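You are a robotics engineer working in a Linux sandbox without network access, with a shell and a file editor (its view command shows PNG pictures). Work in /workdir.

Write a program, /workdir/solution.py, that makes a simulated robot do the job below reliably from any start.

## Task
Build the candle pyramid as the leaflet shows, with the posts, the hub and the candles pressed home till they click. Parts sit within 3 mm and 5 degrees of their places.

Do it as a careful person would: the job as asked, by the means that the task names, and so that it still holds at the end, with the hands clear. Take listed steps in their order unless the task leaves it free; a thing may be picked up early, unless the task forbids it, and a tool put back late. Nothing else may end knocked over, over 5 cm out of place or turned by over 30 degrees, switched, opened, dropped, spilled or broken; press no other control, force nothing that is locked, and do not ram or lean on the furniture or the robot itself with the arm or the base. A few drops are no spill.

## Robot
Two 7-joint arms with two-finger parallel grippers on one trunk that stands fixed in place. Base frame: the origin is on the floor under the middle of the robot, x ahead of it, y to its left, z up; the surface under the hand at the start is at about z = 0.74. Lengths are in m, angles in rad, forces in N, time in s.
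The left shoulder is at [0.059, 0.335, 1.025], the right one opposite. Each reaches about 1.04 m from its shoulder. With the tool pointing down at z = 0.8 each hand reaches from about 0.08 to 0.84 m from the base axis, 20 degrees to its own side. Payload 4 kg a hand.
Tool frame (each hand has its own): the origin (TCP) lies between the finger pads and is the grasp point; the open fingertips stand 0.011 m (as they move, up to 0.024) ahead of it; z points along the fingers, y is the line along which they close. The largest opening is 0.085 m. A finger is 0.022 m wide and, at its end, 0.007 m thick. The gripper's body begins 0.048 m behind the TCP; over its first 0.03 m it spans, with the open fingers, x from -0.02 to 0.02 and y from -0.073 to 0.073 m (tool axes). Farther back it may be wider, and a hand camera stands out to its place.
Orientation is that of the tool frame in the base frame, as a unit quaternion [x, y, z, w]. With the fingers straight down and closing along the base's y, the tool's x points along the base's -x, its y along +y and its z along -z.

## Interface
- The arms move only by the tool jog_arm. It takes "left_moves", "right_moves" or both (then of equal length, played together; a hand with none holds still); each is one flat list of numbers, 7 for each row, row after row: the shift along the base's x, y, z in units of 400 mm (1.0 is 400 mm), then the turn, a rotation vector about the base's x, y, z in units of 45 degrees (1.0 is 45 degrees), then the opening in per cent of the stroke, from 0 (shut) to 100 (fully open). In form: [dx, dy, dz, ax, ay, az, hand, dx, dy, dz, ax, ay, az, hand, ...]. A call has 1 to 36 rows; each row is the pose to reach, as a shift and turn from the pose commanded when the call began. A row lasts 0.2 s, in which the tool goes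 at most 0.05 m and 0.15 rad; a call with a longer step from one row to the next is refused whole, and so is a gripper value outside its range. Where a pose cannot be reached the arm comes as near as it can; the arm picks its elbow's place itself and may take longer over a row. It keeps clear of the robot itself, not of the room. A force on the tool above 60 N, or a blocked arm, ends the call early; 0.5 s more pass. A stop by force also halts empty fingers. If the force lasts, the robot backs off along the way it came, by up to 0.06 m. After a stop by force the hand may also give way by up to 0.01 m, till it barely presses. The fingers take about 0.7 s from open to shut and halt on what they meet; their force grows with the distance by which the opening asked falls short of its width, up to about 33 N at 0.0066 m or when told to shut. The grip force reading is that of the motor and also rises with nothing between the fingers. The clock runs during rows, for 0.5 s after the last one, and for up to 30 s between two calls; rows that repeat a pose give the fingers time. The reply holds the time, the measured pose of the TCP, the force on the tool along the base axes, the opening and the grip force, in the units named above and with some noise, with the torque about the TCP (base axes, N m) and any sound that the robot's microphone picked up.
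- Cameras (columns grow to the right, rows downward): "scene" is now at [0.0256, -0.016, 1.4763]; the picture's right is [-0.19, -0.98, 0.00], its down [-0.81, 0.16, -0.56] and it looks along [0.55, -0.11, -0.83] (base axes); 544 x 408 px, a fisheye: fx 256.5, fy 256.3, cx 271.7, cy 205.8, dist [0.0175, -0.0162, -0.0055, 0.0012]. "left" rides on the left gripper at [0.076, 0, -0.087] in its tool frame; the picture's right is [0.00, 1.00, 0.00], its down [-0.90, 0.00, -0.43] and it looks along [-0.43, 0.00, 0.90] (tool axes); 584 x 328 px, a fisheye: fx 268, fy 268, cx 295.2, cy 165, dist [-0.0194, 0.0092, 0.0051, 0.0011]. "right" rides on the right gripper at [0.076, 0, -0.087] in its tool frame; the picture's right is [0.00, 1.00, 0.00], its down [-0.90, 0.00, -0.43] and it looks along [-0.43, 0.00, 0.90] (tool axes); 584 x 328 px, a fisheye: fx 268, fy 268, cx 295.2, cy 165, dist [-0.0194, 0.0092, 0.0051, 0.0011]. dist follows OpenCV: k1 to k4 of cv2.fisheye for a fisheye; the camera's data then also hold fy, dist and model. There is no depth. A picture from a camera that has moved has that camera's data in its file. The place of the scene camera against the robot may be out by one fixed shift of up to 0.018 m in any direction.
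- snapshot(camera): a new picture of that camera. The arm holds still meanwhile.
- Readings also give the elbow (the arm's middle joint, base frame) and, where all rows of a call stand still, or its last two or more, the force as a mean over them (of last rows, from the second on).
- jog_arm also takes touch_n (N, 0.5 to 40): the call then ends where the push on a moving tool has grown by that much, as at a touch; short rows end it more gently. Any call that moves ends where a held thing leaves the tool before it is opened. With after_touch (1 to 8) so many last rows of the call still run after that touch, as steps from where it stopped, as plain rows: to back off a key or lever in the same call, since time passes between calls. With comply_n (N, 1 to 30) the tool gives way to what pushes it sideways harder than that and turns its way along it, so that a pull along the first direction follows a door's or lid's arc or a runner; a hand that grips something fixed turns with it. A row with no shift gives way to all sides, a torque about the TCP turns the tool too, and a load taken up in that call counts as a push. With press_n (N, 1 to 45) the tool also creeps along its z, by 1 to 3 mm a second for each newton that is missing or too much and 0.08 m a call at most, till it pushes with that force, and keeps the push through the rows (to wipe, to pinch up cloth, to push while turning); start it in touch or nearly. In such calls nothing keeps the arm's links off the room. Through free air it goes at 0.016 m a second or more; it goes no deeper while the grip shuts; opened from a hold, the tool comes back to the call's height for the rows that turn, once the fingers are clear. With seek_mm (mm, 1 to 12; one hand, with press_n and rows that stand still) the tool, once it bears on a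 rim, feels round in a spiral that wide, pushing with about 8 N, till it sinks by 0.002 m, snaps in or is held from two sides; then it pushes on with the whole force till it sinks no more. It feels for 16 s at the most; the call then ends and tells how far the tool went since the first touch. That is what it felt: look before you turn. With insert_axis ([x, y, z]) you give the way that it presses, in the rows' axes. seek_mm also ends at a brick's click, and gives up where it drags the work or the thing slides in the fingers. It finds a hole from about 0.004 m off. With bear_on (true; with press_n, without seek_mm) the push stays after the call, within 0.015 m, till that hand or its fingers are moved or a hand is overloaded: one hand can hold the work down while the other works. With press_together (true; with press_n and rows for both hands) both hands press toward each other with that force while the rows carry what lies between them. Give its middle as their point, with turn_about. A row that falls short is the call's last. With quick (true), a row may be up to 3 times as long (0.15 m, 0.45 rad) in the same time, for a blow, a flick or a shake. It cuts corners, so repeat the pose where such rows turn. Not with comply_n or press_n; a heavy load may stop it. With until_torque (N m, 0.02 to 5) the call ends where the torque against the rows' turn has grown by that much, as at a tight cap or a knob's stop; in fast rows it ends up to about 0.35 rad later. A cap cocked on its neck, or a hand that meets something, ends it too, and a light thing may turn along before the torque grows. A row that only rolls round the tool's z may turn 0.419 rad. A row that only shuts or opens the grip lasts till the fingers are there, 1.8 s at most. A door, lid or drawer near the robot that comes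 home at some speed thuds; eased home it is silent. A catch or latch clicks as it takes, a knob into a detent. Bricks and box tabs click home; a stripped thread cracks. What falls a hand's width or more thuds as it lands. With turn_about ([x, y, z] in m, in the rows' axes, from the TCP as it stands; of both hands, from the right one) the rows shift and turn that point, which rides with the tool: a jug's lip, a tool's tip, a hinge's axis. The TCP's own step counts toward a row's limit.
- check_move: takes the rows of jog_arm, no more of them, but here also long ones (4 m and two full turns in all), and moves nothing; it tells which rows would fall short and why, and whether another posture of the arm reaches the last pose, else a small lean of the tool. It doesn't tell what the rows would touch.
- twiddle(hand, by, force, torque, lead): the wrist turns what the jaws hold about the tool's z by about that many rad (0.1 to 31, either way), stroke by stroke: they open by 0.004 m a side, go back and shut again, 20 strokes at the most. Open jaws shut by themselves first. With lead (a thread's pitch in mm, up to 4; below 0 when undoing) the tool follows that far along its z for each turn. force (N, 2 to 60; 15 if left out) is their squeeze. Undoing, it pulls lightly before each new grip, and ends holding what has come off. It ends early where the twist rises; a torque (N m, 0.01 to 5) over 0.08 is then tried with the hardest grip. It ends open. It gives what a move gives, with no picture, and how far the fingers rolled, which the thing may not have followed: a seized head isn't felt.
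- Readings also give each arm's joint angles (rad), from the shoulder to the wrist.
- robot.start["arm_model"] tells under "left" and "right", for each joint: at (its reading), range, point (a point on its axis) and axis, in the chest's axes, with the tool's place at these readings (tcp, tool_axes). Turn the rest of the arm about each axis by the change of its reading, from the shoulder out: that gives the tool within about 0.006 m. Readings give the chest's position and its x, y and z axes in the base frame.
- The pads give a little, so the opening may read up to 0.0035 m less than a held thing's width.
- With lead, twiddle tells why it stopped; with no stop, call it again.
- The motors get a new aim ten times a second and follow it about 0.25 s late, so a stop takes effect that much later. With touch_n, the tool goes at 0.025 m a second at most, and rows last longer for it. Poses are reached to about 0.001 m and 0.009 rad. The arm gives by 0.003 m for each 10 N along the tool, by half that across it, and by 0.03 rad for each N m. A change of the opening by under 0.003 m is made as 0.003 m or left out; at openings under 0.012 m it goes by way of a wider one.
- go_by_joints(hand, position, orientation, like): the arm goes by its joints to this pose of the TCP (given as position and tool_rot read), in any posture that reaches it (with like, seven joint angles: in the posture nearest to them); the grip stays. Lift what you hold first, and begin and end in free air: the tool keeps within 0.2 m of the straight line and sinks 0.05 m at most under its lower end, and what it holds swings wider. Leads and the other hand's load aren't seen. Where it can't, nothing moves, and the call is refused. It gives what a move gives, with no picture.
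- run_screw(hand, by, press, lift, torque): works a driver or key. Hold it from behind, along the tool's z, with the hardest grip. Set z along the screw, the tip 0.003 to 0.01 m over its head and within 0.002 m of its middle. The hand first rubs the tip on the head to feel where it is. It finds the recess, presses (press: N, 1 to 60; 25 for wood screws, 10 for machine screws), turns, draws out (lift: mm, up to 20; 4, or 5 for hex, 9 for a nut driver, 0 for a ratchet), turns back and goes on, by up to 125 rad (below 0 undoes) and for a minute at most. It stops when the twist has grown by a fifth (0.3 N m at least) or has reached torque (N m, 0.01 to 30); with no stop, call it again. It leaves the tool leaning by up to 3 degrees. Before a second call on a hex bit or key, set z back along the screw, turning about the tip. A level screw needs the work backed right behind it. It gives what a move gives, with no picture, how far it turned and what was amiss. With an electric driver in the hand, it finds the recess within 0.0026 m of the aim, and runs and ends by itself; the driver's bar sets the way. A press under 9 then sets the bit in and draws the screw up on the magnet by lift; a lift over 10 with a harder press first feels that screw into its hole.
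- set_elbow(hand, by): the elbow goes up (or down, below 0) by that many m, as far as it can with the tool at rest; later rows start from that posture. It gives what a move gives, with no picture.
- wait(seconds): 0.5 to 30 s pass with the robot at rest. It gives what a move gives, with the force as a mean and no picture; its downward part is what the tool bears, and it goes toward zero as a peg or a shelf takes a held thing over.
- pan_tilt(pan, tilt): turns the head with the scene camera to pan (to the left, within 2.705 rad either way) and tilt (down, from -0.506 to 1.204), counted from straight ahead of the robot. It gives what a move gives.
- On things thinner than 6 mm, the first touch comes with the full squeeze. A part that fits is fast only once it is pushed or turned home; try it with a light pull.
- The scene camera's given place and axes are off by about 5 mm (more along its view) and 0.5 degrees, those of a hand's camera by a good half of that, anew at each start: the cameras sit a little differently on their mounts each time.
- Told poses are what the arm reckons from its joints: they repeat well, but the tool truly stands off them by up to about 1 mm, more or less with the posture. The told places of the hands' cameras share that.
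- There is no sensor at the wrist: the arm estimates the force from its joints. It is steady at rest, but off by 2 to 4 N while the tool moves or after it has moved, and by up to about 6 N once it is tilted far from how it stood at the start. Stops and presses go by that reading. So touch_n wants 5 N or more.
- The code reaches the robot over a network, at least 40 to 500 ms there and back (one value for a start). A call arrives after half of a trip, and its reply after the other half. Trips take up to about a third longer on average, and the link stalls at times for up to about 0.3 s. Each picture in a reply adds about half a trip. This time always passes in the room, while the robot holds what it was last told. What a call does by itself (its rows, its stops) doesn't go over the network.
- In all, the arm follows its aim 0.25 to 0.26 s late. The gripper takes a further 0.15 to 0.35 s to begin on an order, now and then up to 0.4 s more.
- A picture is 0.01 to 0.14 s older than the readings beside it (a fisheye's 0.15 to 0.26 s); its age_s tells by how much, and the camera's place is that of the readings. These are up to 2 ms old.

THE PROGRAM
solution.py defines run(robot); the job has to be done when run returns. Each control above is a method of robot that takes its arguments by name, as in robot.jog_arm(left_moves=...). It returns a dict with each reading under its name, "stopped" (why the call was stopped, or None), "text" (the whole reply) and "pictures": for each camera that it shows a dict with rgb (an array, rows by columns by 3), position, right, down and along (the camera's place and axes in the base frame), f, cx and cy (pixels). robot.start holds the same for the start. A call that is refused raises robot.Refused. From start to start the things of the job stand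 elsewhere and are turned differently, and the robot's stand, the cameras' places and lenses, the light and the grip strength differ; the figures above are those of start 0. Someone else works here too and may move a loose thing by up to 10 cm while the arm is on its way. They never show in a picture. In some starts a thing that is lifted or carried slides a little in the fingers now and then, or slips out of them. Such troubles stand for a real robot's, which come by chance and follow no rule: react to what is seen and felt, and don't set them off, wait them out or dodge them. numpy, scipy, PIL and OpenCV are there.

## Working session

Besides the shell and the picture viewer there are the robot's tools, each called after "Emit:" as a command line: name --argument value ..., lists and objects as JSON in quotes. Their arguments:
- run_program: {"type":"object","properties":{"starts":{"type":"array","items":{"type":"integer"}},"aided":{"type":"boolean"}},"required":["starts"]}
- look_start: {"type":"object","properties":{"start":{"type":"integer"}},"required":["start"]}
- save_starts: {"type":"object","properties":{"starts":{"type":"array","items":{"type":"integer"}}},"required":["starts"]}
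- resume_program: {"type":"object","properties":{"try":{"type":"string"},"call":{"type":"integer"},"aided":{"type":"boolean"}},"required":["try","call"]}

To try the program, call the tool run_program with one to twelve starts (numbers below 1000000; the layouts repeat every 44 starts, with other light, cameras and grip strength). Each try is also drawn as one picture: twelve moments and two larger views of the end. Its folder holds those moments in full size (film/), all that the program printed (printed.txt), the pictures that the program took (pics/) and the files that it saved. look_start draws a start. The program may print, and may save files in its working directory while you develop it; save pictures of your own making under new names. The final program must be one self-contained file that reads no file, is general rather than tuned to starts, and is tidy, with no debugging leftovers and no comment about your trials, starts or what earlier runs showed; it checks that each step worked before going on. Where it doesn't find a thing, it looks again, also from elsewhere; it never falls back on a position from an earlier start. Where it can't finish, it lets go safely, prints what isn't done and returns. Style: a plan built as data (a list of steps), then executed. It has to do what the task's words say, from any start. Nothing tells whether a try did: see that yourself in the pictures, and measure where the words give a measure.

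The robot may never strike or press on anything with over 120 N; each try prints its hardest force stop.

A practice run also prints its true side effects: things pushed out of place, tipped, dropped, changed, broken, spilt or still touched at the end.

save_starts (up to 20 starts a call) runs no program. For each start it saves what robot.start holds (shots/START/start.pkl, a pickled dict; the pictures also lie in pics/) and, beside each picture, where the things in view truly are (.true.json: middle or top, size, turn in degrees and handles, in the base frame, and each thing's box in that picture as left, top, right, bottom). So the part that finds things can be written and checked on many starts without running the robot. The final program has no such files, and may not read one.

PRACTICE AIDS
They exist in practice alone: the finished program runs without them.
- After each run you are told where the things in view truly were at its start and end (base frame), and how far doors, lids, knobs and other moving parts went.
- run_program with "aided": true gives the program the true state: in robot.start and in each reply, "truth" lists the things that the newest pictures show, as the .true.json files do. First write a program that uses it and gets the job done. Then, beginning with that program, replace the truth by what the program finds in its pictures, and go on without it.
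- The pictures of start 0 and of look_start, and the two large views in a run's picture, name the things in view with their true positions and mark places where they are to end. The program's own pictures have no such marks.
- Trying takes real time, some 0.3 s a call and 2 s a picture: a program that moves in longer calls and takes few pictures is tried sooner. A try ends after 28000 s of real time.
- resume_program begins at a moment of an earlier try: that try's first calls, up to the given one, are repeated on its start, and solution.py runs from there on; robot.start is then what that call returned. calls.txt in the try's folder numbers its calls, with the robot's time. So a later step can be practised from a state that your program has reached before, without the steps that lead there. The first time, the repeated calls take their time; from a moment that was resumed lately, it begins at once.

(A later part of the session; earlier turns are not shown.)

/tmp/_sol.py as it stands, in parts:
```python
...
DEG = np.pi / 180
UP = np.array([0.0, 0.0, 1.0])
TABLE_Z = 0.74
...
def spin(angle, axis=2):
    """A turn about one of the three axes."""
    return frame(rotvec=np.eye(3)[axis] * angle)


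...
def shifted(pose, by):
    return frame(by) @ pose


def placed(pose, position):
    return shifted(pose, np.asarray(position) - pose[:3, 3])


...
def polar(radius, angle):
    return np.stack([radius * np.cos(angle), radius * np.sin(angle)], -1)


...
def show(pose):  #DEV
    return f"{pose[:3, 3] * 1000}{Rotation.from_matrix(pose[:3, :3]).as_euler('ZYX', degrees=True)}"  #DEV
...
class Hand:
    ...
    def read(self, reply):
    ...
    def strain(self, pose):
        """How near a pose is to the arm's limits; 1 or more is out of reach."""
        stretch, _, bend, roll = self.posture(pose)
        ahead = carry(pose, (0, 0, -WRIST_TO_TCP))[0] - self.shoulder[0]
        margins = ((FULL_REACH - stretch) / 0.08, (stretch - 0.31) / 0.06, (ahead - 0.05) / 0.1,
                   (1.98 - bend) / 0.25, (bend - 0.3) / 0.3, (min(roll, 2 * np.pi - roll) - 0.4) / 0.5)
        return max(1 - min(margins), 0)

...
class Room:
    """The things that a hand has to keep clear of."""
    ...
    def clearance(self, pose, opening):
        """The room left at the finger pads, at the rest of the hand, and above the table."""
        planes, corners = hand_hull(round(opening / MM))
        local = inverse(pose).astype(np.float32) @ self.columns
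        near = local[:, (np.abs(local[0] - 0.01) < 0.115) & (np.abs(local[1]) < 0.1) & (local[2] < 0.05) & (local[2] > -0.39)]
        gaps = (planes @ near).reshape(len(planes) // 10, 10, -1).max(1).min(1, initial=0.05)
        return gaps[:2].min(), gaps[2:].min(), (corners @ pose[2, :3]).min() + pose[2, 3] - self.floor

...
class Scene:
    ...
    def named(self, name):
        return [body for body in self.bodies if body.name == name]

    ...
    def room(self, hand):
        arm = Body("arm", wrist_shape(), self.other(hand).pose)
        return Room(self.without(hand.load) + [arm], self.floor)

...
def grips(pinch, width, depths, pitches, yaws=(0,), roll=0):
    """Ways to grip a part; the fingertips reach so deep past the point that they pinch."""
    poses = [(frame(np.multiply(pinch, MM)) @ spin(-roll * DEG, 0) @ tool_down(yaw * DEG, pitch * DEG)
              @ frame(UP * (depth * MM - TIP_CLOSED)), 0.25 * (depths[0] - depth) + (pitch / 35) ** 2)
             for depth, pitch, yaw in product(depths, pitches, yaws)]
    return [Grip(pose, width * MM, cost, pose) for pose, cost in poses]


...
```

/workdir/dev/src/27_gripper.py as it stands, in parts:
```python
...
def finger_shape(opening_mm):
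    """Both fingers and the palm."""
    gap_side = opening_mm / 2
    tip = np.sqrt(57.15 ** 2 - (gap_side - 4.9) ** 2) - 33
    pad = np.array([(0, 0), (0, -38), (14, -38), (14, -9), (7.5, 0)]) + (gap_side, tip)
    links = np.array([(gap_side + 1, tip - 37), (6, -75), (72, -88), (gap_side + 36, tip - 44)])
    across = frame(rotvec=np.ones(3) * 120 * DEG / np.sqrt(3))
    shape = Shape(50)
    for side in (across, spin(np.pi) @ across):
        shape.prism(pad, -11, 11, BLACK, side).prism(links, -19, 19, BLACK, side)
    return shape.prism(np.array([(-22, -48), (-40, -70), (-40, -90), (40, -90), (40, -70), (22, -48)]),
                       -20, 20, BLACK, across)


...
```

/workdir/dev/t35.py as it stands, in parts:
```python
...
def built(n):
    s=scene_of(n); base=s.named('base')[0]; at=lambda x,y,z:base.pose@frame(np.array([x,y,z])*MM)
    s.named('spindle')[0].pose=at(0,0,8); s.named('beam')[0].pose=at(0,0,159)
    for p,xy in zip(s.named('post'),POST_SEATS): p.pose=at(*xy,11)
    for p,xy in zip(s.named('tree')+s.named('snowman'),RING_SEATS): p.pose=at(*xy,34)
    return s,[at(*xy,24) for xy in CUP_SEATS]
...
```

```bash
cd /workdir/dev && cat src/75_grips.py src/80_work.py src/90_plan.py
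```

```text
# ---------------------------------------------------------------- ways to hold the parts

# The tool stands at pose in the part's frame, and ends at end in the frame of the place that the part goes to.
Grip = namedtuple("Grip", "pose width cost end")
Hold = namedtuple("Hold", "grips spins")
ROUND = np.arange(24) * 15 * DEG
EITHER_WAY = (0, 12, -12, 24, -24, 36, -36)
STAND_OFF = 55 * MM     # the hand comes straight at a part from this far
LIFT = 32 * MM          # and lifts it straight by this much
RELEASE = 8 * MM        # the fingers let go by this much


def grips(pinch, width, depths, pitches, yaws=(0,), roll=0):
    """Ways to grip a part; the fingertips reach so deep past the point that they pinch."""
    poses = [(frame(np.multiply(pinch, MM)) @ spin(-roll * DEG, 0) @ tool_down(yaw * DEG, pitch * DEG)
              @ frame(UP * (depth * MM - TIP_CLOSED)), 0.25 * (depths[0] - depth) + (pitch / 35) ** 2)
             for depth, pitch, yaw in product(depths, pitches, yaws)]
    return [Grip(pose, width * MM, cost, pose) for pose, cost in poses]


HOLDS = {
    "spindle": Hold(grips((0, 0, 172), 7.6, [20], (0, 15, 30, 45)), ROUND),
    "snowman": Hold(grips((0, 0, 38), 18, [9], (0, 15, 30, 42)), ROUND),
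    "tree": Hold(grips((0, 0, 21.2), 20.8, [7, 4], (0, 15, 30, 42)), ROUND),
    "post": Hold(grips((0, 0, 141), 20, [15], (0, 15, 30, 42)), ROUND),
    "beam": Hold(grips((0, 0, 6), 26, [4, 2, 0], EITHER_WAY), (0, np.pi)),
    "candle": Hold(grips((0, 0, 58), 13.8, [14], (0, 15, 30, 42)), ROUND),
    "hub": Hold(grips((0, 0, 27), 15.2, [7, 5, 3, 1], (0, 12, 24, 36)), ROUND),
    "vane": Hold(grips((11, 0, 6.5), 11.8, [4, 2, 0], EITHER_WAY, (0, 180)), (0,)),
}


def laying(name, some, attitude=np.eye(4), cost=0):
    """The grips, ending with the part in that attitude and with part and fingers just over the mat."""
    shape, laid = KINDS[name].shape, []
    for grip in some:
        fingers = carry(attitude @ grip.pose, finger_shape(round((grip.width + RELEASE) / MM)).corners)
        lowest = min(carry(attitude, shape.skin)[:, 2].min() - 0.5 * MM, fingers[:, 2].min() - 2 * MM)
        end = shifted(attitude @ grip.pose, -np.append(carry(attitude, shape.middle)[:2], lowest))
        laid.append(grip._replace(cost=grip.cost + cost, end=end))
    return laid


def vane_detours():
    """Grips on the faces or edges of a vane's root, which roll it toward lying flat as far as the hand can lean."""
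    for roll in range(-180, 76, 15):
        skew = abs(wrap(roll, 90)) * DEG
        laid = roll + np.clip(-20 - roll, -58, 58)
        for x in (12, -1) if abs(roll) <= 45 else (12,) if roll == -180 else (16.5,):
            some = grips((x, 0, 5.9), 11.8 * (np.cos(skew) + np.sin(skew)), [4, 2, 0, -2][:4 - 2 * (skew > 0)],
                         (0, 15, -15, 30, -30), (0, 180), roll)
            yield from laying("vane", some, spin(3 * DEG, 1) @ spin(laid * DEG, 0), skew + (x < 0) + abs(laid + 20) / 15)


@lru_cache(maxsize=None)
def detour_hold(name):
    """Grips for laying a part down elsewhere when it cannot go straight to its seat."""
    if name == "vane":
        return Hold(list(vane_detours()), (0,))
    return Hold(laying(name, HOLDS[name].grips) if KINDS[name].slack is FLAT else [], HOLDS[name].spins)


# ---------------------------------------------------------------- choosing a move

# The hand takes the part with the tool at grasp (in the part's frame) and brings it to goal.
Move = namedtuple("Move", "cost hand part grasp width opening goal")


def backed(pose, distance=STAND_OFF):
    return pose @ frame(-UP * distance)


def pick_cost(room, pose, width):
    """The cost of the room at a grasp, and the opening to come in with."""
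    if not np.isfinite(room.crowding(pose, width + 5 * MM)):
        return np.inf, None
    return cheapest([(cost, width + extra * MM) for cost, extra in ((0, 22), (0.4, 14), (1.2, 8), (2.5, 5))],
                    lambda opening: room.worst([backed(pose, back) for back in (0, 0.012, 0.03, 0.05)], opening))


def best_move(scene, parts, hold, goals, hover, failed=()):
    """The easiest way to bring one of the parts down on one of the goals; None if there is none."""
    whole = Room(scene.bodies, TABLE_Z)
    rooms = {part: Room(scene.without(part), TABLE_Z) for part in parts}

    @lru_cache(maxsize=None)
    def setting(hand, i):
        grip = hold.grips[i]
        poses = [goal @ grip.end for goal in goals]
        return cheapest([(hand.effort(pose, shifted(pose, UP * hover)), pose) for pose in poses],
                        lambda pose: whole.worst([shifted(pose, UP * hover * k / 3) for k in range(4)], grip.width + RELEASE))

    @lru_cache(maxsize=None)
    def taking(hand, i, part):
        grip = hold.grips[i]
        poses = [part.pose @ spin(angle) @ grip.pose for angle in hold.spins]
        return cheapest([(hand.effort(pose, backed(pose), shifted(pose, UP * LIFT)), pose) for pose in poses],
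                        lambda pose: pick_cost(rooms[part], pose, grip.width)[0])

    def surcharge(option):
        cost = taking(*option)[0]
        return cost + setting(*option[:2])[0] if np.isfinite(cost) else cost

    options = [(grip.cost + failed.count((hand, i)) * 3, (hand, i, part))
               for hand, part in product(scene.hands, parts) for i, grip in enumerate(hold.grips)]
    for cost, (hand, i, part) in islice(ranked(options, surcharge), 8):
        start, end, width = taking(hand, i, part)[1], setting(hand, i)[1], hold.grips[i].width
        grasp, opening = inverse(part.pose) @ start, pick_cost(rooms[part], start, width)[1]
        laden = hand.imagined(shifted(start, UP * LIFT), width, Body(part.name, part.shape, inverse(grasp)))
        if (whole.route(hand.imagined(hand.home, opening), backed(start))
                and rooms[part].route(laden, shifted(end, UP * hover))):
            return Move(cost, hand, part, grasp, width, opening, end @ inverse(grasp))
    return None


def best_detour(scene, parts):
    """The easiest way to lay one of the parts down on a free place near the robot."""
    radius = parts[0].shape.radius
    places = [place for place in product(np.arange(0.3, 0.8, 0.025), np.arange(-0.5, 0.5, 0.025))
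              if inset(scene.table, place) > radius + 0.03]
    room = cKDTree(np.vstack([body.points()[:, :2] for body in scene.bodies])).query(places)[0] - radius
    chosen = []
    for i in np.argsort(norm(np.subtract(places, (0.42, 0))) - 5 * np.minimum(room, 0.06)):
        if room[i] > 0.02 and len(chosen) < 4 and all(norm(np.subtract(places[i], p)) > 0.09 for p in chosen):
            chosen.append(places[i])
    goals = [frame((*place, TABLE_Z)) @ spin(yaw) for place in chosen for yaw in ROUND[::2]]
    return best_move(scene, parts, detour_hold(parts[0].name), goals, LIFT)


def swung(rotor, angle):
    """The motion of a rotor's turn."""
    return rotor.pose @ spin(angle) @ inverse(rotor.pose)


def best_turn(scene, rotor, angle):
    """The easiest way to turn the spindle or the hub, by itself or by a vane; None if there is none."""
    handles = [rotor] + [body for body in scene.named("vane") if body.carrier is rotor]
    rooms = {handle: Room(scene.without(handle), TABLE_Z) for handle in handles}
    swings = [swung(rotor, part) for part in np.linspace(0, angle, 4)]
    options = []
    for hand, handle in product(scene.hands, handles):
        for grip, twist in product(*HOLDS[handle.name]):
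            start = handle.pose @ spin(twist) @ grip.pose
            if hand.strain(start) < 1:
                arc = [swing @ start for swing in swings]
                if np.ptp([hand.posture(pose)[3] for pose in arc]) < np.pi:
                    cost = grip.cost + hand.effort(*arc, backed(arc[0]), backed(arc[-1]))
                    options.append((cost, (hand, handle, start, grip.width)))
    cost, best = cheapest(options, lambda option: pick_cost(rooms[option[1]], *option[2:])[0])
    if best is None:
        return None
    hand, handle, start, width = best
    return Move(cost, hand, handle, inverse(handle.pose) @ start, width, pick_cost(rooms[handle], start, width)[1],
                swings[-1] @ handle.pose)


# ---------------------------------------------------------------- handling

HOVER = 20 * MM         # a part waits this far over the mouth of its seat
# How far a thing that is in place may be off: sideways, in height (both mm), in tilt and in heading (degrees).
FOOTING = {"base": (1.5, 0.2, 0.05, 1), "spindle": (0.5, 0.5, 1.5, 5), "hub": (1.5, 1, 0.7, 8), "post": (0.5, 0.3, 0.5, 0.1)}
# The parts that turn, and the angle after which they look the same.
ROTORS = {"spindle": 120 * DEG, "hub": 60 * DEG}
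# Where to try next when a part misses its seat, along the tool's x and y (mm).
NUDGES = [(0, 0), (0, 0), (1.8, 0), (-1.8, 0), (0, 1.5), (0, -1.5), (3.5, 0), (-3.5, 0)]


def close_on(scene, move):
    """Goes in from the stand-off and shuts the fingers on the part."""
    hand, goal = move.hand, move.part.pose @ move.grasp
    hand.glide(backed(goal, 0.04))
    hand.play(line(hand.pose, goal, 0.005) + [goal] * 2, touch_n=9)
    if gap(hand.pose, goal)[0] < 4 * MM:
        hand.set_grip(0)
        note("closed", move.part.name, hand.opening * 1000, "of", move.width * 1000)  #DEV
        if -4 * MM < hand.opening - move.width < 2.5 * MM:
            return
    let_go(scene, hand, move.opening)
    raise Trouble(f"the fingers missed the {move.part.name}")


def let_go(scene, hand, opening):
    """Opens the fingers and draws them back."""
    if hand.load:
        hand.load.ride_on(None)
    hand.load = None
    hand.set_grip(opening)
    room = scene.room(hand)
    away = max((backed(hand.pose, 0.04), shifted(hand.pose, UP * 0.04)),
               key=lambda pose: room.leeway(hand, pose) - (not hand.reaches(pose)))
    hand.play(line(hand.pose, away, 0.015) + [away] * 2)


def take(scene, move):
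    """Picks a part up.  Tells whether it was where it was thought to be."""
    hand, part, before = move.hand, move.part, move.part.pose
    scene.use(hand)
    hand.grip = move.opening
    scene.travel(hand, backed(before @ move.grasp))
    views = [hand.look()]
    play = (2, 0.5, 2, 3) if slack(part) is TUMBLED else (4, 0.3, slack(part)[2], 3)
    fit({part: freedom(frame(part.middle), *play)}, views, scene.bodies, (8, 5, 3, 2))
    report("pre", part, before)  #DEV
    if part.support < 0.5 or norm(part.middle - carry(before, part.shape.middle)) > 5 * MM:
        part.pose = before
        return False
    close_on(scene, move)
    error = inverse(hand.pose) @ part.pose @ move.grasp
    part.ride_on(hand)
    part.local = frame(error[:3, 3] * (1, 0, 1), turn_between(np.eye(4), error) * (0, 1, 0)) @ inverse(move.grasp)
    hand.load = part
    hand.glide(shifted(hand.pose, UP * LIFT), 0.01)
    return True


def look_at_load(scene, hand):
    """A view past what a hand holds; the load is measured in it, in case it has slid or swung in the fingers."""
    view, part, before = hand.look(), hand.load, hand.load.pose
    pads = hand.pose @ frame(UP * 0.016)
    play = np.array([1.5 * MM, 0.4 * MM, 1.5 * MM, 0.4 * DEG, 2 * DEG, 0.5 * DEG])

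    def refit():
        fit({part: (pads, play)}, [view], scene.bodies, (6, 3, 2))

    refit()
    steady = part.pose, part.support, part.contrast
    report("held", part, before)  #DEV
    best_of(part, [shifted(pads @ spin(swing * DEG, 1) @ inverse(pads) @ before, -UP * slide * MM)
                   for slide, swing in product((0, 4, 9), (0, 6, -6, 14, -14))], refit)
    if part.merit < steady[1] + steady[2] + 0.08:
        part.pose, part.support, part.contrast = steady
    else: report("SLID", part, before)  #DEV
    view.carried.append(Body("load", part.shape, part.pose))
    return view


def remeasure(scene, bodies, views, reaches=(5, 3, 2)):
    """Fits things that are in place."""
    before = [body.pose for body in bodies]  #DEV
    fit({body: freedom(body.pose, *FOOTING[body.name]) for body in bodies}, views,
        scene.without(views[0].hand.load), reaches)
    for body, pose in zip(bodies, before): report("host", body, pose)  #DEV


def find_heading(scene, rotor, views):
    """Measures a rotor, which may have turned."""
    before, period = rotor.pose, ROTORS[rotor.name]
    riders = [body for body in scene.bodies if body.carrier is rotor]
    best_of(rotor, [before @ spin(angle) for angle in np.arange(-period / 2, period / 2, 10 * DEG)],
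            lambda: fit({rotor: freedom(rotor.pose, *FOOTING[rotor.name])}, views, scene.bodies, (10, 5, 3, 2)))
    report("heading", rotor, before)  #DEV


def turn(scene, move, rotor, angle):
    """Turns the spindle or the hub."""
    hand = move.hand
    scene.use(hand)
    hand.grip = move.opening
    scene.travel(hand, backed(move.part.pose @ move.grasp))
    remeasure(scene, [rotor], [hand.look()])
    close_on(scene, move)
    start = move.part.pose @ move.grasp
    hand.follow([swung(rotor, part) @ start for part in np.linspace(0, angle, int(abs(angle) / 0.08) + 2)])
    rotor.pose = rotor.pose @ spin(angle)
    let_go(scene, hand, move.opening)
    find_heading(scene, rotor, scene.pictures(hand, rotor, 2))


def lay_down(scene, move):
    """Lays what a hand holds on the mat."""
    hand, part = move.hand, move.part
    scene.travel(hand, shifted(move.goal @ move.grasp, UP * LIFT))
    hand.play(line(hand.pose, move.goal @ move.grasp, 0.003), touch_n=6)
    let_go(scene, hand, move.width + RELEASE)
    scene.examine(part)


def press_down(hand, forces, depth):
    """Pushes harder and harder till it clicks or till depth() shows that the fingers slide."""
    clicks = hand.clicks
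    for force in forces:
        hand.play([hand.pose] * 5, press_n=force, insert_axis=[0, 0, -1])
        note("press", force, depth() * 1000, hand.clicks - clicks)  #DEV
        if hand.clicks > clicks or depth() < -4 * MM:
            break
    hand.play([hand.pose] * 5, press_n=3, insert_axis=[0, 0, -1])


def press_on_top(scene, hand, part):
    """Presses a part home with the tips of the shut fingers."""
    top = carry(part.pose, UP * part.shape.skin[:, 2].max())
    touch = placed(hand.pose, top) @ frame((0, -3.5 * MM, -TIP_CLOSED))
    scene.travel(hand, shifted(touch, UP * 0.025))
    hand.set_grip(0)
    hand.play(line(hand.pose, shifted(touch, -UP * 4 * MM), 0.002), touch_n=6)
    press_down(hand, (20, 28, 36, 45), lambda: hand.pose[2, 3] - touch[2, 3] + 3 * MM)
    hand.play(line(hand.pose, shifted(touch, UP * 0.035), 0.015))


class Fitting:
    """Brings the part that a hand holds into its seat."""

    def __init__(self, scene, step, move):
        self.scene, self.step, self.move = scene, step, move
        self.hand, self.part, self.host = move.hand, move.part, scene.named(step.host)[0]
        self.local = inverse(self.host.pose) @ move.goal
        self.guides = [self.host]

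    def seat(self):
        return self.host.pose @ self.local

    def over(self, height):
        """The part's pose on its way in, so high over its seat."""
        return self.seat() @ frame(UP * height)

    def tool(self, height):
        return self.over(height) @ inverse(self.part.local)

    def height(self):
        return (inverse(self.seat()) @ self.part.pose)[2, 3]

    def aim(self):
        """Measures the seat and the part anew and ends just over the mouth."""
        scene, hand, entry = self.scene, self.hand, self.step.entry
        room, views = scene.room(hand), []
        high = self.tool(entry + HOVER)
        sides = [high @ frame((0, side * self.step.aside, 0)) for side in (1, -1) if self.step.aside]
        for pose in [pose for pose in sides if hand.can_follow([pose]) and room.leeway(hand, pose) > 8 * MM] or [high]:
            hand.glide(pose)
            views.append(look_at_load(scene, hand))
        remeasure(scene, self.guides, views, (10, 5, 3, 2))
        if self.host.support < 0.3:
            raise Trouble(f"the {self.host.name} is not where it was")
        hand.glide(self.tool(entry + HOVER))
        hand.glide(self.tool(entry + 7 * MM))
        remeasure(scene, self.guides, views + [look_at_load(scene, hand)])

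    def lower(self, nudge):
        """Goes down till the part touches.  Tells whether it is in."""
        hand, entry = self.hand, self.step.entry
        aside = hand.pose[:3, :2] @ np.multiply(nudge, MM) * (1, 1, 0)
        for _ in range(2):
            hand.glide(shifted(self.tool(entry + 4 * MM), aside))
        heights = np.linspace(entry + 4 * MM, -7 * MM, min(int(entry / (2 * MM)) + 6, 36))
        hand.play([shifted(self.tool(height), aside) for height in heights], touch_n=6)
        note("TOUCH", self.part.name, nudge, diff(self.seat(), self.part.pose))  #DEV
        if self.height() < min(entry / 2, 7 * MM):
            return True
        hand.follow([self.tool(height) for height in np.linspace(self.height(), entry + HOVER, 8)[1:]])
        return False

    def run(self):
        scene, hand, part = self.scene, self.hand, self.part
        scene.travel(hand, self.tool(self.step.entry + HOVER))
        clicks = hand.clicks
        for nudge in NUDGES:
            self.aim()
            if self.lower(nudge):
                break
        else:
            raise Trouble(f"the {part.name} does not go into its seat")
        if self.step.clicks and hand.clicks == clicks:
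            press_down(hand, (12, 17, 22, 27), self.height)
        part.pose = self.seat()
        let_go(scene, hand, self.move.width + RELEASE)
        part.ride_on(self.host)
        if self.step.clicks and hand.clicks == clicks:
            press_on_top(scene, hand, part)
        self.check()
        if self.step.clicks and hand.clicks == clicks:
            raise Trouble(f"the {part.name} did not click")

    def check(self):
        """Looks whether the part sits where it should."""
        scene, part = self.scene, self.part
        views = scene.pictures(self.hand, part, 2)
        if part.name in ROTORS:
            find_heading(scene, part, views)
        if self.host.name in ROTORS:
            remeasure(scene, [self.host], views, (10, 5, 3, 2))
        seen = Body(part.name, part.shape, part.pose)
        fit({seen: freedom(part.pose, 2, 3, 3, 3)}, views, scene.without(part), (8, 5, 3, 2))
        report("CHECK", seen, part.pose)  #DEV
        dev_truth(part)  #DEV


class Threading(Fitting):
    """The beam goes over the tip of the leaning spindle, draws it upright, and then goes onto the posts."""

    def __init__(self, scene, step, move):
        super().__init__(scene, step, move)
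        self.spindle, self.posts = scene.named("spindle")[0], scene.named("post")
        self.guides += [self.spindle] + self.posts

    def seat(self):
        one, other = (carry(post.pose, UP * 0.155) for post in self.posts)
        pose = super().seat()
        along = np.arctan2(other[1] - one[1], other[0] - one[0])
        return placed(spin(wrap(along - heading(pose), np.pi)) @ pose, (*(one + other)[:2] / 2, pose[2, 3]))

    def over(self, height):
        pose = super().over(height)
        rod = carry(self.spindle.pose, UP * min(pose[2, 3] + 6 * MM - self.spindle.pose[2, 3], 0.2))
        return shifted(pose, (rod - pose[:3, 3]) * (1, 1, 0) * np.interp(height, (22 * MM, 34 * MM), (0, 1)))


# ---------------------------------------------------------------- the plan

# A part goes into one of the seats on its host.  From entry above the seat it is in the way in; the hand looks
# from aside where the part hides the seat.
Step = namedtuple("Step", "part host seats entry aside clicks fitting")


def step(part, host, places, z, entry, aside=0, clicks=False, fitting=Fitting):
    seats = [frame(np.append(place, z) * MM) @ spin(np.arctan2(place[1], place[0])) for place in places]
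    return Step(part, host, seats, entry * MM, aside * MM, clicks, fitting)


CENTRE = [(0, 0)]
PLAN = [
    step("spindle", "base", CENTRE, 8, entry=16),
    *[step(figure, "spindle", RING_SEATS, STAGE_TOP, entry=7) for figure in ("tree", "tree", "snowman")],
    *[step("post", "base", POST_SEATS, 11, entry=13, clicks=True)] * 2,
    step("beam", "base", CENTRE, 159, entry=53, aside=35, fitting=Threading),
    *[step("candle", "base", CUP_SEATS, BASE_TOP, entry=14, clicks=True)] * 4,
    step("hub", "spindle", CENTRE, 190.5, entry=13, aside=55, clicks=True),
    *[step("vane", "hub", polar(VANE_RADIUS, np.arange(6) * 60 * DEG), HUB_TOP, entry=14, aside=25)] * 6,
]


def direct_move(scene, step, parts):
    host = scene.named(step.host)[0]
    taken = [body.pose[:3, 3] for body in scene.bodies if body.carrier is host]
    seats = [host.pose @ seat for seat in step.seats]
    seats = [seat for seat in seats if all(norm(seat[:3, 3] - place) > 8 * MM for place in taken)]
    hold = HOLDS[step.part]
    return best_move(scene, parts, hold, [seat @ spin(angle) for seat in seats for angle in hold.spins], step.entry + HOVER)


def helpful_turn(scene, step, parts, cost):
    """The turn of the host that makes the step easiest: a move and an angle, or None."""
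    rotor, options = scene.named(step.host)[0], []
    if rotor.name not in ROTORS or len(step.seats) == 1 or cost < 5:
        return None
    pose = rotor.pose
    for angle in np.array([-120, -90, -60, -30, 30, 60, 90, 120]) * DEG:
        rotor.pose = pose @ spin(angle)
        move = direct_move(scene, step, parts)
        if move and move.cost + 1.5 + 0.5 * abs(angle) < cost:
            options.append((move.cost + 0.5 * abs(angle), angle))
    rotor.pose = pose
    for _, angle in sorted(options):
        for part in (angle, angle / 2):
            move = best_turn(scene, rotor, part)
            if move:
                return move, part
    return None


def advance(scene, step, examined, attempt):
    """Does the next thing that a step needs.  Tells whether the step is done."""
    parts = [part for part in scene.named(step.part) if part.carrier is None]
    if not parts:
        scene.search(step.part, attempt)
        return False
    move = direct_move(scene, step, parts)
    note("PLAN", step.part, *([move.cost, move.hand.side, show(move.part.pose @ move.grasp), show(move.goal @ move.grasp), move.opening * 1000] if move else []))  #DEV
    turning = helpful_turn(scene, step, parts, move.cost if move else np.inf)
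    if turning:
        note("TURN", turning[0].cost, turning[0].part.name, turning[1] / DEG)  #DEV
        turn(scene, turning[0], scene.named(step.host)[0], turning[1])
        return False
    chosen = move or best_detour(scene, parts)
    part = chosen.part if chosen else parts[attempt % len(parts)]
    if chosen and not move: note("DETOUR", chosen.cost, chosen.hand.side, show(part.pose), show(chosen.goal))  #DEV
    if not chosen or (slack(part) is TUMBLED and part not in examined) or not take(scene, chosen):
        scene.examine(part)
        examined.append(part)
    elif move:
        step.fitting(scene, step, move).run()
        return True
    else:
        lay_down(scene, chosen)
    return False


def run(robot):
    scene = Scene(robot)
    try:
        scene.discover()
        examined = []
        for step in PLAN:
            if not any(advance(scene, step, examined, attempt) for attempt in range(12)):
                raise Trouble(f"the {step.part} is not in place")
        for hand in scene.hands:
            scene.park(hand)
    except Trouble as trouble:
        print("Not finished:", trouble)
    finally:  #DEV
        dev_save()  #DEV
```

```bash
cd /workdir/dev && cat sim.py t35.py t33.py build.py logs.py lib.py; ls; ls ../runs | tail -30
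```

```text
# kinematic rehearsal on detected scenes: vision is stubbed
from lib import *
import lib, traceback
from scipy.spatial.transform import Rotation as R
class Mock:
    class Refused(Exception): pass
    def __init__(s):
        s.start=pickle.load(open(f'/workdir/shots/0/start.pkl','rb')); s.st={k:v for k,v in s.start.items() if k not in('pictures','arm_model')}; s.st['text']=''; s.calls=0; s.width=0; s.pics=0
    def jog_arm(s,left_moves=None,right_moves=None,**k):
        s.calls+=1; s.st['text']='heard: snap' if k.get('press_n',0)>10 else ''
        for side,m in (('left',left_moves),('right',right_moves)):
            if m is None: continue
            m=np.reshape(m,(-1,7)); assert len(m)<=36
            p0=np.array(s.st[side+'_position']); R0=R.from_quat(s.st[side+'_tool_rot']); pl,Rl=p0,R0; h=s.scene.hands[side=='right']
            for r in m:
                p=p0+r[:3]*.4; Q=R.from_rotvec(r[3:6]*np.pi/4)*R0
                assert np.linalg.norm(p-pl)<=.05 and (Q*Rl.inv()).magnitude()<=.15,(np.linalg.norm(p-pl),(Q*Rl.inv()).magnitude()); pl,Rl=p,Q
                T=frame(p,Q.as_rotvec()); _,el,_,ro=h.posture(T); q=list(s.st[side+'_joint angles']); last=np.pi-h.sign*q[6]
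                if not h.reaches(T): note('UNREACHABLE',show(T),h.posture(T)[0::2])
                ro=np.clip(last+wrap(ro-last),.2,6.08); q[6]=(np.pi-ro)*h.sign; s.st[side+'_joint angles']=q
            if k.get('touch_n')==6 and h.load and s.fitting: p=p+UP*0.007
            s.st[side+'_position']=p; s.st[side+'_tool_rot']=Q.as_quat(); s.st[side+'_elbow']=el; s.st[side+'_opening']=max(m[-1,6]*.00085,s.width); s.st['time']+=len(m)*.2+.7
        return dict(s.st)
    def go_by_joints(s,hand,position,orientation,like):
        s.st[hand+'_position']=position; s.st[hand+'_tool_rot']=orientation; s.st[hand+'_joint angles']=like; return dict(s.st)
    def set_elbow(s,**k): return dict(s.st)
class FV:
    def __init__(s,h): s.hand=h; s.pose=h.pose@CAMERA_IN_TOOL; s.carried=[]; M.pics+=1
def fake_fit(fr,*a,**k):
    for b in fr: b.support=.8; b.contrast=.5; b.seen=100
lib.fit=fake_fit; Hand.look=lambda h:FV(h); lib.dev_state=lambda *a:0; lib.dev_save=lambda:0; lib.report=lambda *a:0; lib.find_heading=lambda *a:0
_c=lib.close_on
def close(scene,move): M.width=move.width; M.fitting=True; _c(scene,move)
lib.close_on=close
_l=lib.lay_down
def lay(scene,move): M.fitting=False; _l(scene,move)
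lib.lay_down=lay
def examine(s,part):
    s.pictures(s.nearer(part),part,3)
    if part.name=='vane' and not M.fitting and part is M.last:
        roll=np.degrees(np.arctan2(part.pose[2,1],part.pose[2,2])); r=KINDS['vane'].rests[0 if -42<roll<25 else 3 if -132<roll<=-42 else 4]
        part.pose=frame((*part.pose[:2,3],TABLE_Z))@spin(heading(part.pose))@r.pose; M.fitting=True
    return True
Scene.examine=examine
_g=lib.let_go
def lg(scene,hand,o): M.last=hand.load; _g(scene,hand,o)
lib.let_go=lg
def rehearse(n,seed=0):
    global M
    M=Mock(); M.fitting=True; M.last=None; B,tb,_=pickle.load(open(f'scenes/{n}.pkl','rb')); DEV['out']=open(f'/tmp/sim{n}.txt','w'); t0=time.time()
    def discover(s):
        M.scene=s
        for h in s.hands: h.straighten()
        s.bodies=[Body(a,KINDS[a].shape,b) for a,b in B]; s.table=tb; s.floor=TABLE_Z
        if seed:
            g=np.random.default_rng(seed); b=s.named('base')[0]; b.pose=b.pose@spin(g.uniform(0,3.14))
            for b in s.named('spindle')+s.named('hub'): b.pose=b.pose@spin(g.uniform(0,6.28))
        for h in s.hands[::-1]: s.pictures(h,s.named('base')[0],4,.21)
    Scene.discover=discover
    try: run(M)
    except Exception: traceback.print_exc()
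    DEV['out'].close(); out=[]
    for l in open(f'/tmp/sim{n}.txt'):
        w=l.split()
        if w[1]=='PLAN': out.append(w[2][:2]+(f"{float(w[3]):.0f}{w[4][0]}" if len(w)>3 else '-'))
        elif w[1] in('TURN','DETOUR'): out.append(w[1]+f"{float(w[2]):.0f}")
        elif w[1]=='UNREACHABLE' and out[-1:]!=['UNR']: out.append('UNR')
    print(n,' '.join(x for i,x in enumerate(out) if not(x[:2]=='va' and out[i+1:i+2]==[x] and 0)),f"| t={M.st['time']:.0f} calls={M.calls} pics={M.pics} cpu={time.time()-t0:.0f}",flush=True)
if __name__=='__main__':
    for a in sys.argv[1:]: rehearse(*map(int,a.split(':')))
from t33 import *
def built(n):
    s=scene_of(n); base=s.named('base')[0]; at=lambda x,y,z:base.pose@frame(np.array([x,y,z])*MM)
    s.named('spindle')[0].pose=at(0,0,8); s.named('beam')[0].pose=at(0,0,159)
    for p,xy in zip(s.named('post'),POST_SEATS): p.pose=at(*xy,11)
    for p,xy in zip(s.named('tree')+s.named('snowman'),RING_SEATS): p.pose=at(*xy,34)
    return s,[at(*xy,24) for xy in CUP_SEATS]
if __name__=='__main__':
  for n in (5,11,17,18,0):
    s,cups=built(n); room=Room(s.bodies,TABLE_Z)
    print(n,'candles',[(c.pose[:2,3]*1000).round().tolist() for c in s.named('candle')][:2],'leaflet',show(s.named('leaflet')[0].pose))
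    for cup in sorted(cups,key=lambda c:-c[0,3])[:2]:
        for h in s.hands:
            out=[]
            for pitch in (-45,-30,-15,0,10,20,30,40,50,60):
                g=grips((0,0,58),13.8,[14],[pitch])[0]; r=[]
                for a in range(0,360,5):
                    p=placed(spin(a*DEG),cup[:3,3])@g.pose; st=max(h.strain(p),h.strain(shifted(p,UP*.034)))
                    if st<1: r.append((min(min(room.clearance(shifted(p,UP*z),.022)[:2]) for z in (0,.012,.024,.034))*1000,a,st))
                pk=min(h.strain(c.pose@spin(a)@g.pose) for c in s.named('candle') for a in ROUND)
                if r and max(r)[0]>-3: out.append(f"p{pitch}:{max(r)[0]:.0f}mm@{max(r)[1]}/{max(r)[2]:.1f}"+('' if pk<1 else '(nopick)'))
            print('  ',(cup[:2,3]*1000).round(),h.side,*out)
from lib import *
class Rb:
    start=pickle.load(open('/workdir/shots/0/start.pkl','rb'))
def scene_of(n):
    B,tb,_=pickle.load(open(f'scenes/{n}.pkl','rb')); s=Scene(Rb); s.bodies=[Body(a,KINDS[a].shape,b) for a,b in B]; s.table=tb; s.floor=TABLE_Z; return s
if __name__=='__main__':
  for n in (0,1,3,4,5,11,14,15,16,17,18,19):
    s=scene_of(n); s.bodies=[b for b in s.bodies if b.name in('vane','rack','long rack','base','leaflet')]; out=[]
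    for v in s.named('vane'):
        room=Room(s.without(v),TABLE_Z); r=[]
        for hold in [HOLDS['vane']]+[d[0] for d in DETOURS['vane']]:
            c,i=cheapest([(g.cost+h.effort(v.pose@g.pose,backed(v.pose@g.pose),shifted(v.pose@g.pose,UP*LIFT)),(g,h)) for g in hold.grips for h in s.hands],lambda o:pick_cost(room,v.pose@o[0].pose,o[0].width)[0])
            r.append(f'{c:.0f}' if i else '-')
        out.append(f"{lean(v.pose)/DEG:.0f}:"+'/'.join(r))
    print(n,*out)
import glob,sys,re
fs=sorted(glob.glob('/workdir/dev/src/*.py'))
s=''.join(open(f).read() for f in fs)
if len(sys.argv)>1 and sys.argv[1]=='final':
    s=''.join(l for l in s.splitlines(True) if not l.rstrip().endswith('#DEV'))
elif len(sys.argv)>1: s+=''.join(open(f).read() for f in sys.argv[1:])
s=s.rstrip('\n')+'\n'
compile(s,'solution.py','exec'); open('/workdir/solution.py','w').write(s); print(s.count('\n'),'lines')
from lib import *
import glob
def shape_of(name,cache={}):
    if name not in cache:
        f=globals().get(name.replace(' ','_')+'_shape'); cache[name]=(KINDS[name].shape if 'KINDS' in globals() and name in KINDS else f() if f and name!='rack' else None)
    return cache[name]
def load(run):
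    d=run if os.path.isdir(str(run)) else glob.glob(f'/workdir/runs/{int(run):03d}_*')[0]
    L=pickle.load(open(d+'/log.pkl','rb'))
    for p in L:
        if p['rgb'].ndim<3: p['rgb']=cv2.imdecode(p['rgb'],1)
    return L
class H:
    def __init__(s,m): s.mount_error=m
def view_of(p,hand=None):
    v=View(p,hand or H(p.get('mount',np.eye(4))),[Body('f',finger_shape(round(p['opening']/MM)),p['tool'])]); v.pic=p; return v
def bodies_of(p): return [Body(n,shape_of(n),P) for n,P in p.get('bodies',[]) if shape_of(n)]
if __name__=='__main__':
    # logs.py run scale idx[:name|:full] ...
    L=load(sys.argv[1]); ims=[]
    if len(sys.argv)==2: print([(i,p['hand'][0],p['tag']) for i,p in enumerate(L)]); sys.exit()
    for a in sys.argv[3:]:
        i,*n=a.split(':'); p=L[int(i)]; v=view_of(p); B=bodies_of(p); sc=float(sys.argv[2])
        if n and n[0]=='raw': box=[int(x) for x in n[1].split(',')] if len(n)>1 else (0,0,584,328); im=cv2.resize(p['rgb'][box[1]:box[3],box[0]:box[2],::-1],None,fx=sc,fy=sc,interpolation=cv2.INTER_CUBIC)
        else: im=draw(v,[b for b in B if not n or n[0]=='all' or b.name in n[0].split(',')],B,scale=sc,box=[int(x) for x in n[1].split(',')] if len(n)>1 else None if n else (0,0,584,328))
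        cv2.putText(im,f"{i} {p['tag']}",(3,12),0,0.45,(0,255,255),1); ims.append(im)
    sheet(ims,'/workdir/v/a.png',1760)
import glob,pickle,sys,time,json,os
_src=''.join(open(f).read() for f in sorted(glob.glob(os.path.dirname(os.path.abspath(__file__))+'/src/*.py')))
open('/tmp/_sol.py','w').write(_src)
exec(compile(_src,'/tmp/_sol.py','exec'))
np.set_printoptions(suppress=True,linewidth=200,precision=2)
if 'colour_chances' not in globals():
    def colour_chances(rgb): return np.full((8,)+rgb.shape[:2],200,np.uint8)
class FakeHand:
    def __init__(s,e=np.zeros(6)): s.mount_error=frame(e[:3],e[3:])
def draw(view,bodies,others=(),scale=4,pad=14,box=None):
    out=[visible_outline(b,view,list(bodies)+list(others)) for b in bodies]
    px=np.vstack([o[1] for o in out]); bd=np.concatenate([o[4] for o in out])
    if box is None:
        if not len(px): return np.zeros((10,10,3),np.uint8)
        lo=np.maximum(px.min(0)-pad,0).astype(int); hi=np.minimum(px.max(0)+pad,view.size).astype(int)
    else: lo,hi=np.array(box[:2]),np.array(box[2:])
    im=cv2.resize((255*(view.rgb[lo[1]:hi[1],lo[0]:hi[0],::-1]/255)**0.8).astype(np.uint8),None,fx=scale,fy=scale,interpolation=cv2.INTER_CUBIC)
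    for p,b in zip((px-lo+0.5)*scale-0.5,bd): cv2.circle(im,tuple((p*16).round().astype(int)),14 if scale>2 else 8,(255,0,255) if b else (255,255,0),-1,cv2.LINE_AA,4)
    return im
def sheet(ims,out,width=1700):
    rows=[[]]
    for a in ims:
        if sum(b.shape[1]+3 for b in rows[-1])+a.shape[1]>width and rows[-1]: rows.append([])
        rows[-1].append(a)
    R=[]
    for r in rows:
        h=max(a.shape[0] for a in r); R.append(np.hstack([np.pad(a,((0,h-a.shape[0]+3),(0,3),(0,0))) for a in r]))
    w=max(a.shape[1] for a in R); cv2.imwrite(out,np.vstack([np.pad(a,((0,0),(0,w-a.shape[1]),(0,0))) for a in R]))
def shapefit(make,params,free,groups,rounds=5,reach=3):
    """groups: list of (body, views, freedom fn). Gauss-Newton on shape parameters and poses."""
    from scipy.spatial import cKDTree
    params=dict(params)
    for it in range(rounds):
        sh=make(**params); alts=[make(**{**params,k:params[k]+0.3}) for k in free]
        n=len(free)+6*len(groups); H=np.zeros((n,n)); g=np.zeros(n); H[:len(free),:len(free)]+=np.eye(len(free))*0.3
        for gi,(b,views,fr) in enumerate(groups):
            b.shape=sh; fit({b:fr(b)},views,reaches=(reach,2)); about,sig=fr(b); o=len(free)+6*gi
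            H[o:o+6,o:o+6]+=np.diag(1/sig**2)
            for v in views:
                P,px,nm,col,bd=visible_outline(b,v,[])
                if len(P)<3: continue
                J=np.zeros((len(P),n)); J[:,o:o+6]=motion_rates(pixel_rates(v,P,px,nm),P,about); ok=np.ones(len(P),bool)
                for k,a in enumerate(alts):
                    P2,px2,nm2,_,_=visible_outline(Body('',a,b.pose),v,[])
                    d,j=cKDTree(np.c_[P2,nm2*0.002]).query(np.c_[P,nm*0.002]); ok&=d<0.0018
                    J[:,k]=((px2[j]-px)*(nm+nm2[j])/2).sum(1)/0.3
                off,mer,_=edge_candidates(v,px,nm,col,bd,reach)
                wd=max(0.7,reach/2*0.7**it); lk=mer*np.exp(-0.5*(off/wd)**2); t=lk.sum(1)+1e-9; w=t/(t+0.15)*ok; r=(lk*off).sum(1)/t
                H+=J.T@(J*w[:,None]); g+=J.T@(w*r)
        d=np.linalg.solve(H,g)
        for k,x in zip(free,d): params[k]+=float(np.clip(x*1.3,-1.5,1.5))
    sd=np.sqrt(np.diag(np.linalg.inv(H)))
    print(', '.join(f'{k}={params[k]:.2f}({s:.2f})' for k,s in zip(free,sd)),'support',[round(g[0].support,2) for g in groups])
    for b,views,fr in groups: b.shape=make(**params); fit({b:fr(b)},views,reaches=(2,2))
    return params
build.py
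calR.npy
cam0.py
colours.tmpl
data0.py
e1.py
e2.py
e3.py
e4.py
g1.py
gmm.py
joint.py
label.py
lib.py
logs.py
m0.pkl
mock.py
mounts13.pkl
p1.py
p2.py
rect.py
scenes
show.py
sim.py
src
t1.py
t10.py
t11.py
t12.py
t13.py
t14.py
t15.py
t16.py
t17.py
t18.py
t19.py
t2.py
t20.py
t21.py
t22.py
t23.py
t24.py
t25.py
t26.py
t27.py
t28.py
t29.py
t3.py
t30.py
t31.py
t32.py
t33.py
t34.py
t35.py
t4.py
t5.py
t6.py
t7.py
t8.py
t9.py
why.py
x0.py
002_start1
003_start0
004_start0
005_start0
006_start0
007_start0
008_start0
009_start0
010_start0
011_start0
012_start0
012_start1
013_start0
013_start1
013_start11
013_start14
013_start15
013_start16
013_start17
013_start18
013_start19
013_start3
013_start4
013_start5
```

```bash
cd /workdir/dev && python3 - <<'E'
import re
p='src/27_gripper.py'; s=open(p).read()
s=s.replace("""    links = np.array([(gap_side + 1, tip - 37), (6, -75), (72, -88), (gap_side + 36, tip - 44)])
""","""    knuckle = (30.6, -84) + polar(42, np.interp(opening_mm, (0, 85), (39, -7)) * DEG)
    links = np.array([(gap_side + 1, tip - 37), (6, -75), (42, -90), knuckle, (gap_side + 36, tip - 44)])
""")
open('/tmp/g_new.py','w').write(s)
E
cat > t36.py <<'E'
from t35 import *
for n in (5,11,17,18):
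    s,cups=built(n); room=Room(s.bodies,TABLE_Z)
    print(n,show(s.named('base')[0].pose))
    for cup in sorted(cups,key=lambda c:-c[0,3])[:2]:
        for h in s.hands:
          for depth in (9,4):
            out=[]
            for pitch in (-15,-8,0,8,15,22,30,42):
                g=grips((0,0,58),13.8,[depth],[pitch])[0]; r=[]
                for a in range(0,360,15):
                    p=placed(spin(a*DEG),cup[:3,3])@g.pose; st=max(h.strain(p),h.strain(shifted(p,UP*.034)))
                    if st<1: r.append((min(min(room.clearance(shifted(p,UP*z),.022)[:2]) for z in (0,.012,.024,.034))*1000,a,st))
                if r and max(r)[0]>0: out.append(f"p{pitch}:{max(r)[0]:.0f}mm@{max(r)[1]}/{max(r)[2]:.1f}")
            print('  ',(cup[:2,3]*1000).round(),h.side,depth,*out)
E
OMP_NUM_THREADS=1 python3 t36.py
```

```text
5 [ 627.54 -135.69  739.89][83.51  0.04 -0.01]
   [695. -97.] left 9
   [695. -97.] left 4
   [695. -97.] right 9 p-15:1mm@300/1.0 p0:9mm@180/0.8 p15:1mm@120/1.0
   [695. -97.] right 4 p-15:2mm@300/1.0 p-8:4mm@165/0.3 p0:11mm@195/0.8 p8:1mm@0/1.0 p15:2mm@120/1.0 p42:5mm@105/0.8
   [ 685. -188.] left 9
   [ 685. -188.] left 4
   [ 685. -188.] right 9 p-15:2mm@315/0.9 p-8:12mm@345/0.9 p0:9mm@165/0.3 p8:18mm@165/0.8 p15:10mm@135/0.9 p22:6mm@120/0.8 p30:2mm@105/0.5 p42:7mm@105/0.7
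   [ 685. -188.] right 4 p-15:4mm@315/0.9 p-8:15mm@345/0.9 p0:11mm@180/0.3 p8:19mm@165/0.8 p15:11mm@135/0.9 p22:7mm@120/0.8 p30:3mm@105/0.5 p42:8mm@105/0.7
11 [645.87  12.11 739.41][90.69  0.16 -0.16]
   [709. -33.] left 9
   [709. -33.] left 4
   [709. -33.] right 9
   [709. -33.] right 4 p-8:4mm@180/0.7 p8:1mm@0/0.8
   [708.  59.] left 9 p-8:0mm@165/0.5 p42:4mm@255/1.0
   [708.  59.] left 4 p-8:4mm@180/0.6 p8:1mm@0/0.9 p42:5mm@255/1.0
   [708.  59.] right 9
   [708.  59.] right 4
17 [655.3   22.32 740.68][89.41  0.03  0.04]
   [719.  68.] left 9
   [719.  68.] left 4 p-8:4mm@180/0.7 p8:1mm@0/1.0
   [719.  68.] right 9
   [719.  68.] right 4
   [718. -24.] left 9
   [718. -24.] left 4
   [718. -24.] right 9
   [718. -24.] right 4 p-8:4mm@180/0.9 p8:1mm@0/0.9
18 [ 654.68 -143.6   740.12][89.86  0.05 -0.19]
   [718. -98.] left 9
   [718. -98.] left 4
   [718. -98.] right 9 p-8:0mm@165/0.6
   [718. -98.] right 4 p-8:4mm@180/0.5
   [ 718. -190.] left 9
   [ 718. -190.] left 4
   [ 718. -190.] right 9 p0:9mm@195/0.7
   [ 718. -190.] right 4 p-8:4mm@180/0.2 p0:12mm@180/0.7 p8:1mm@345/0.7
```

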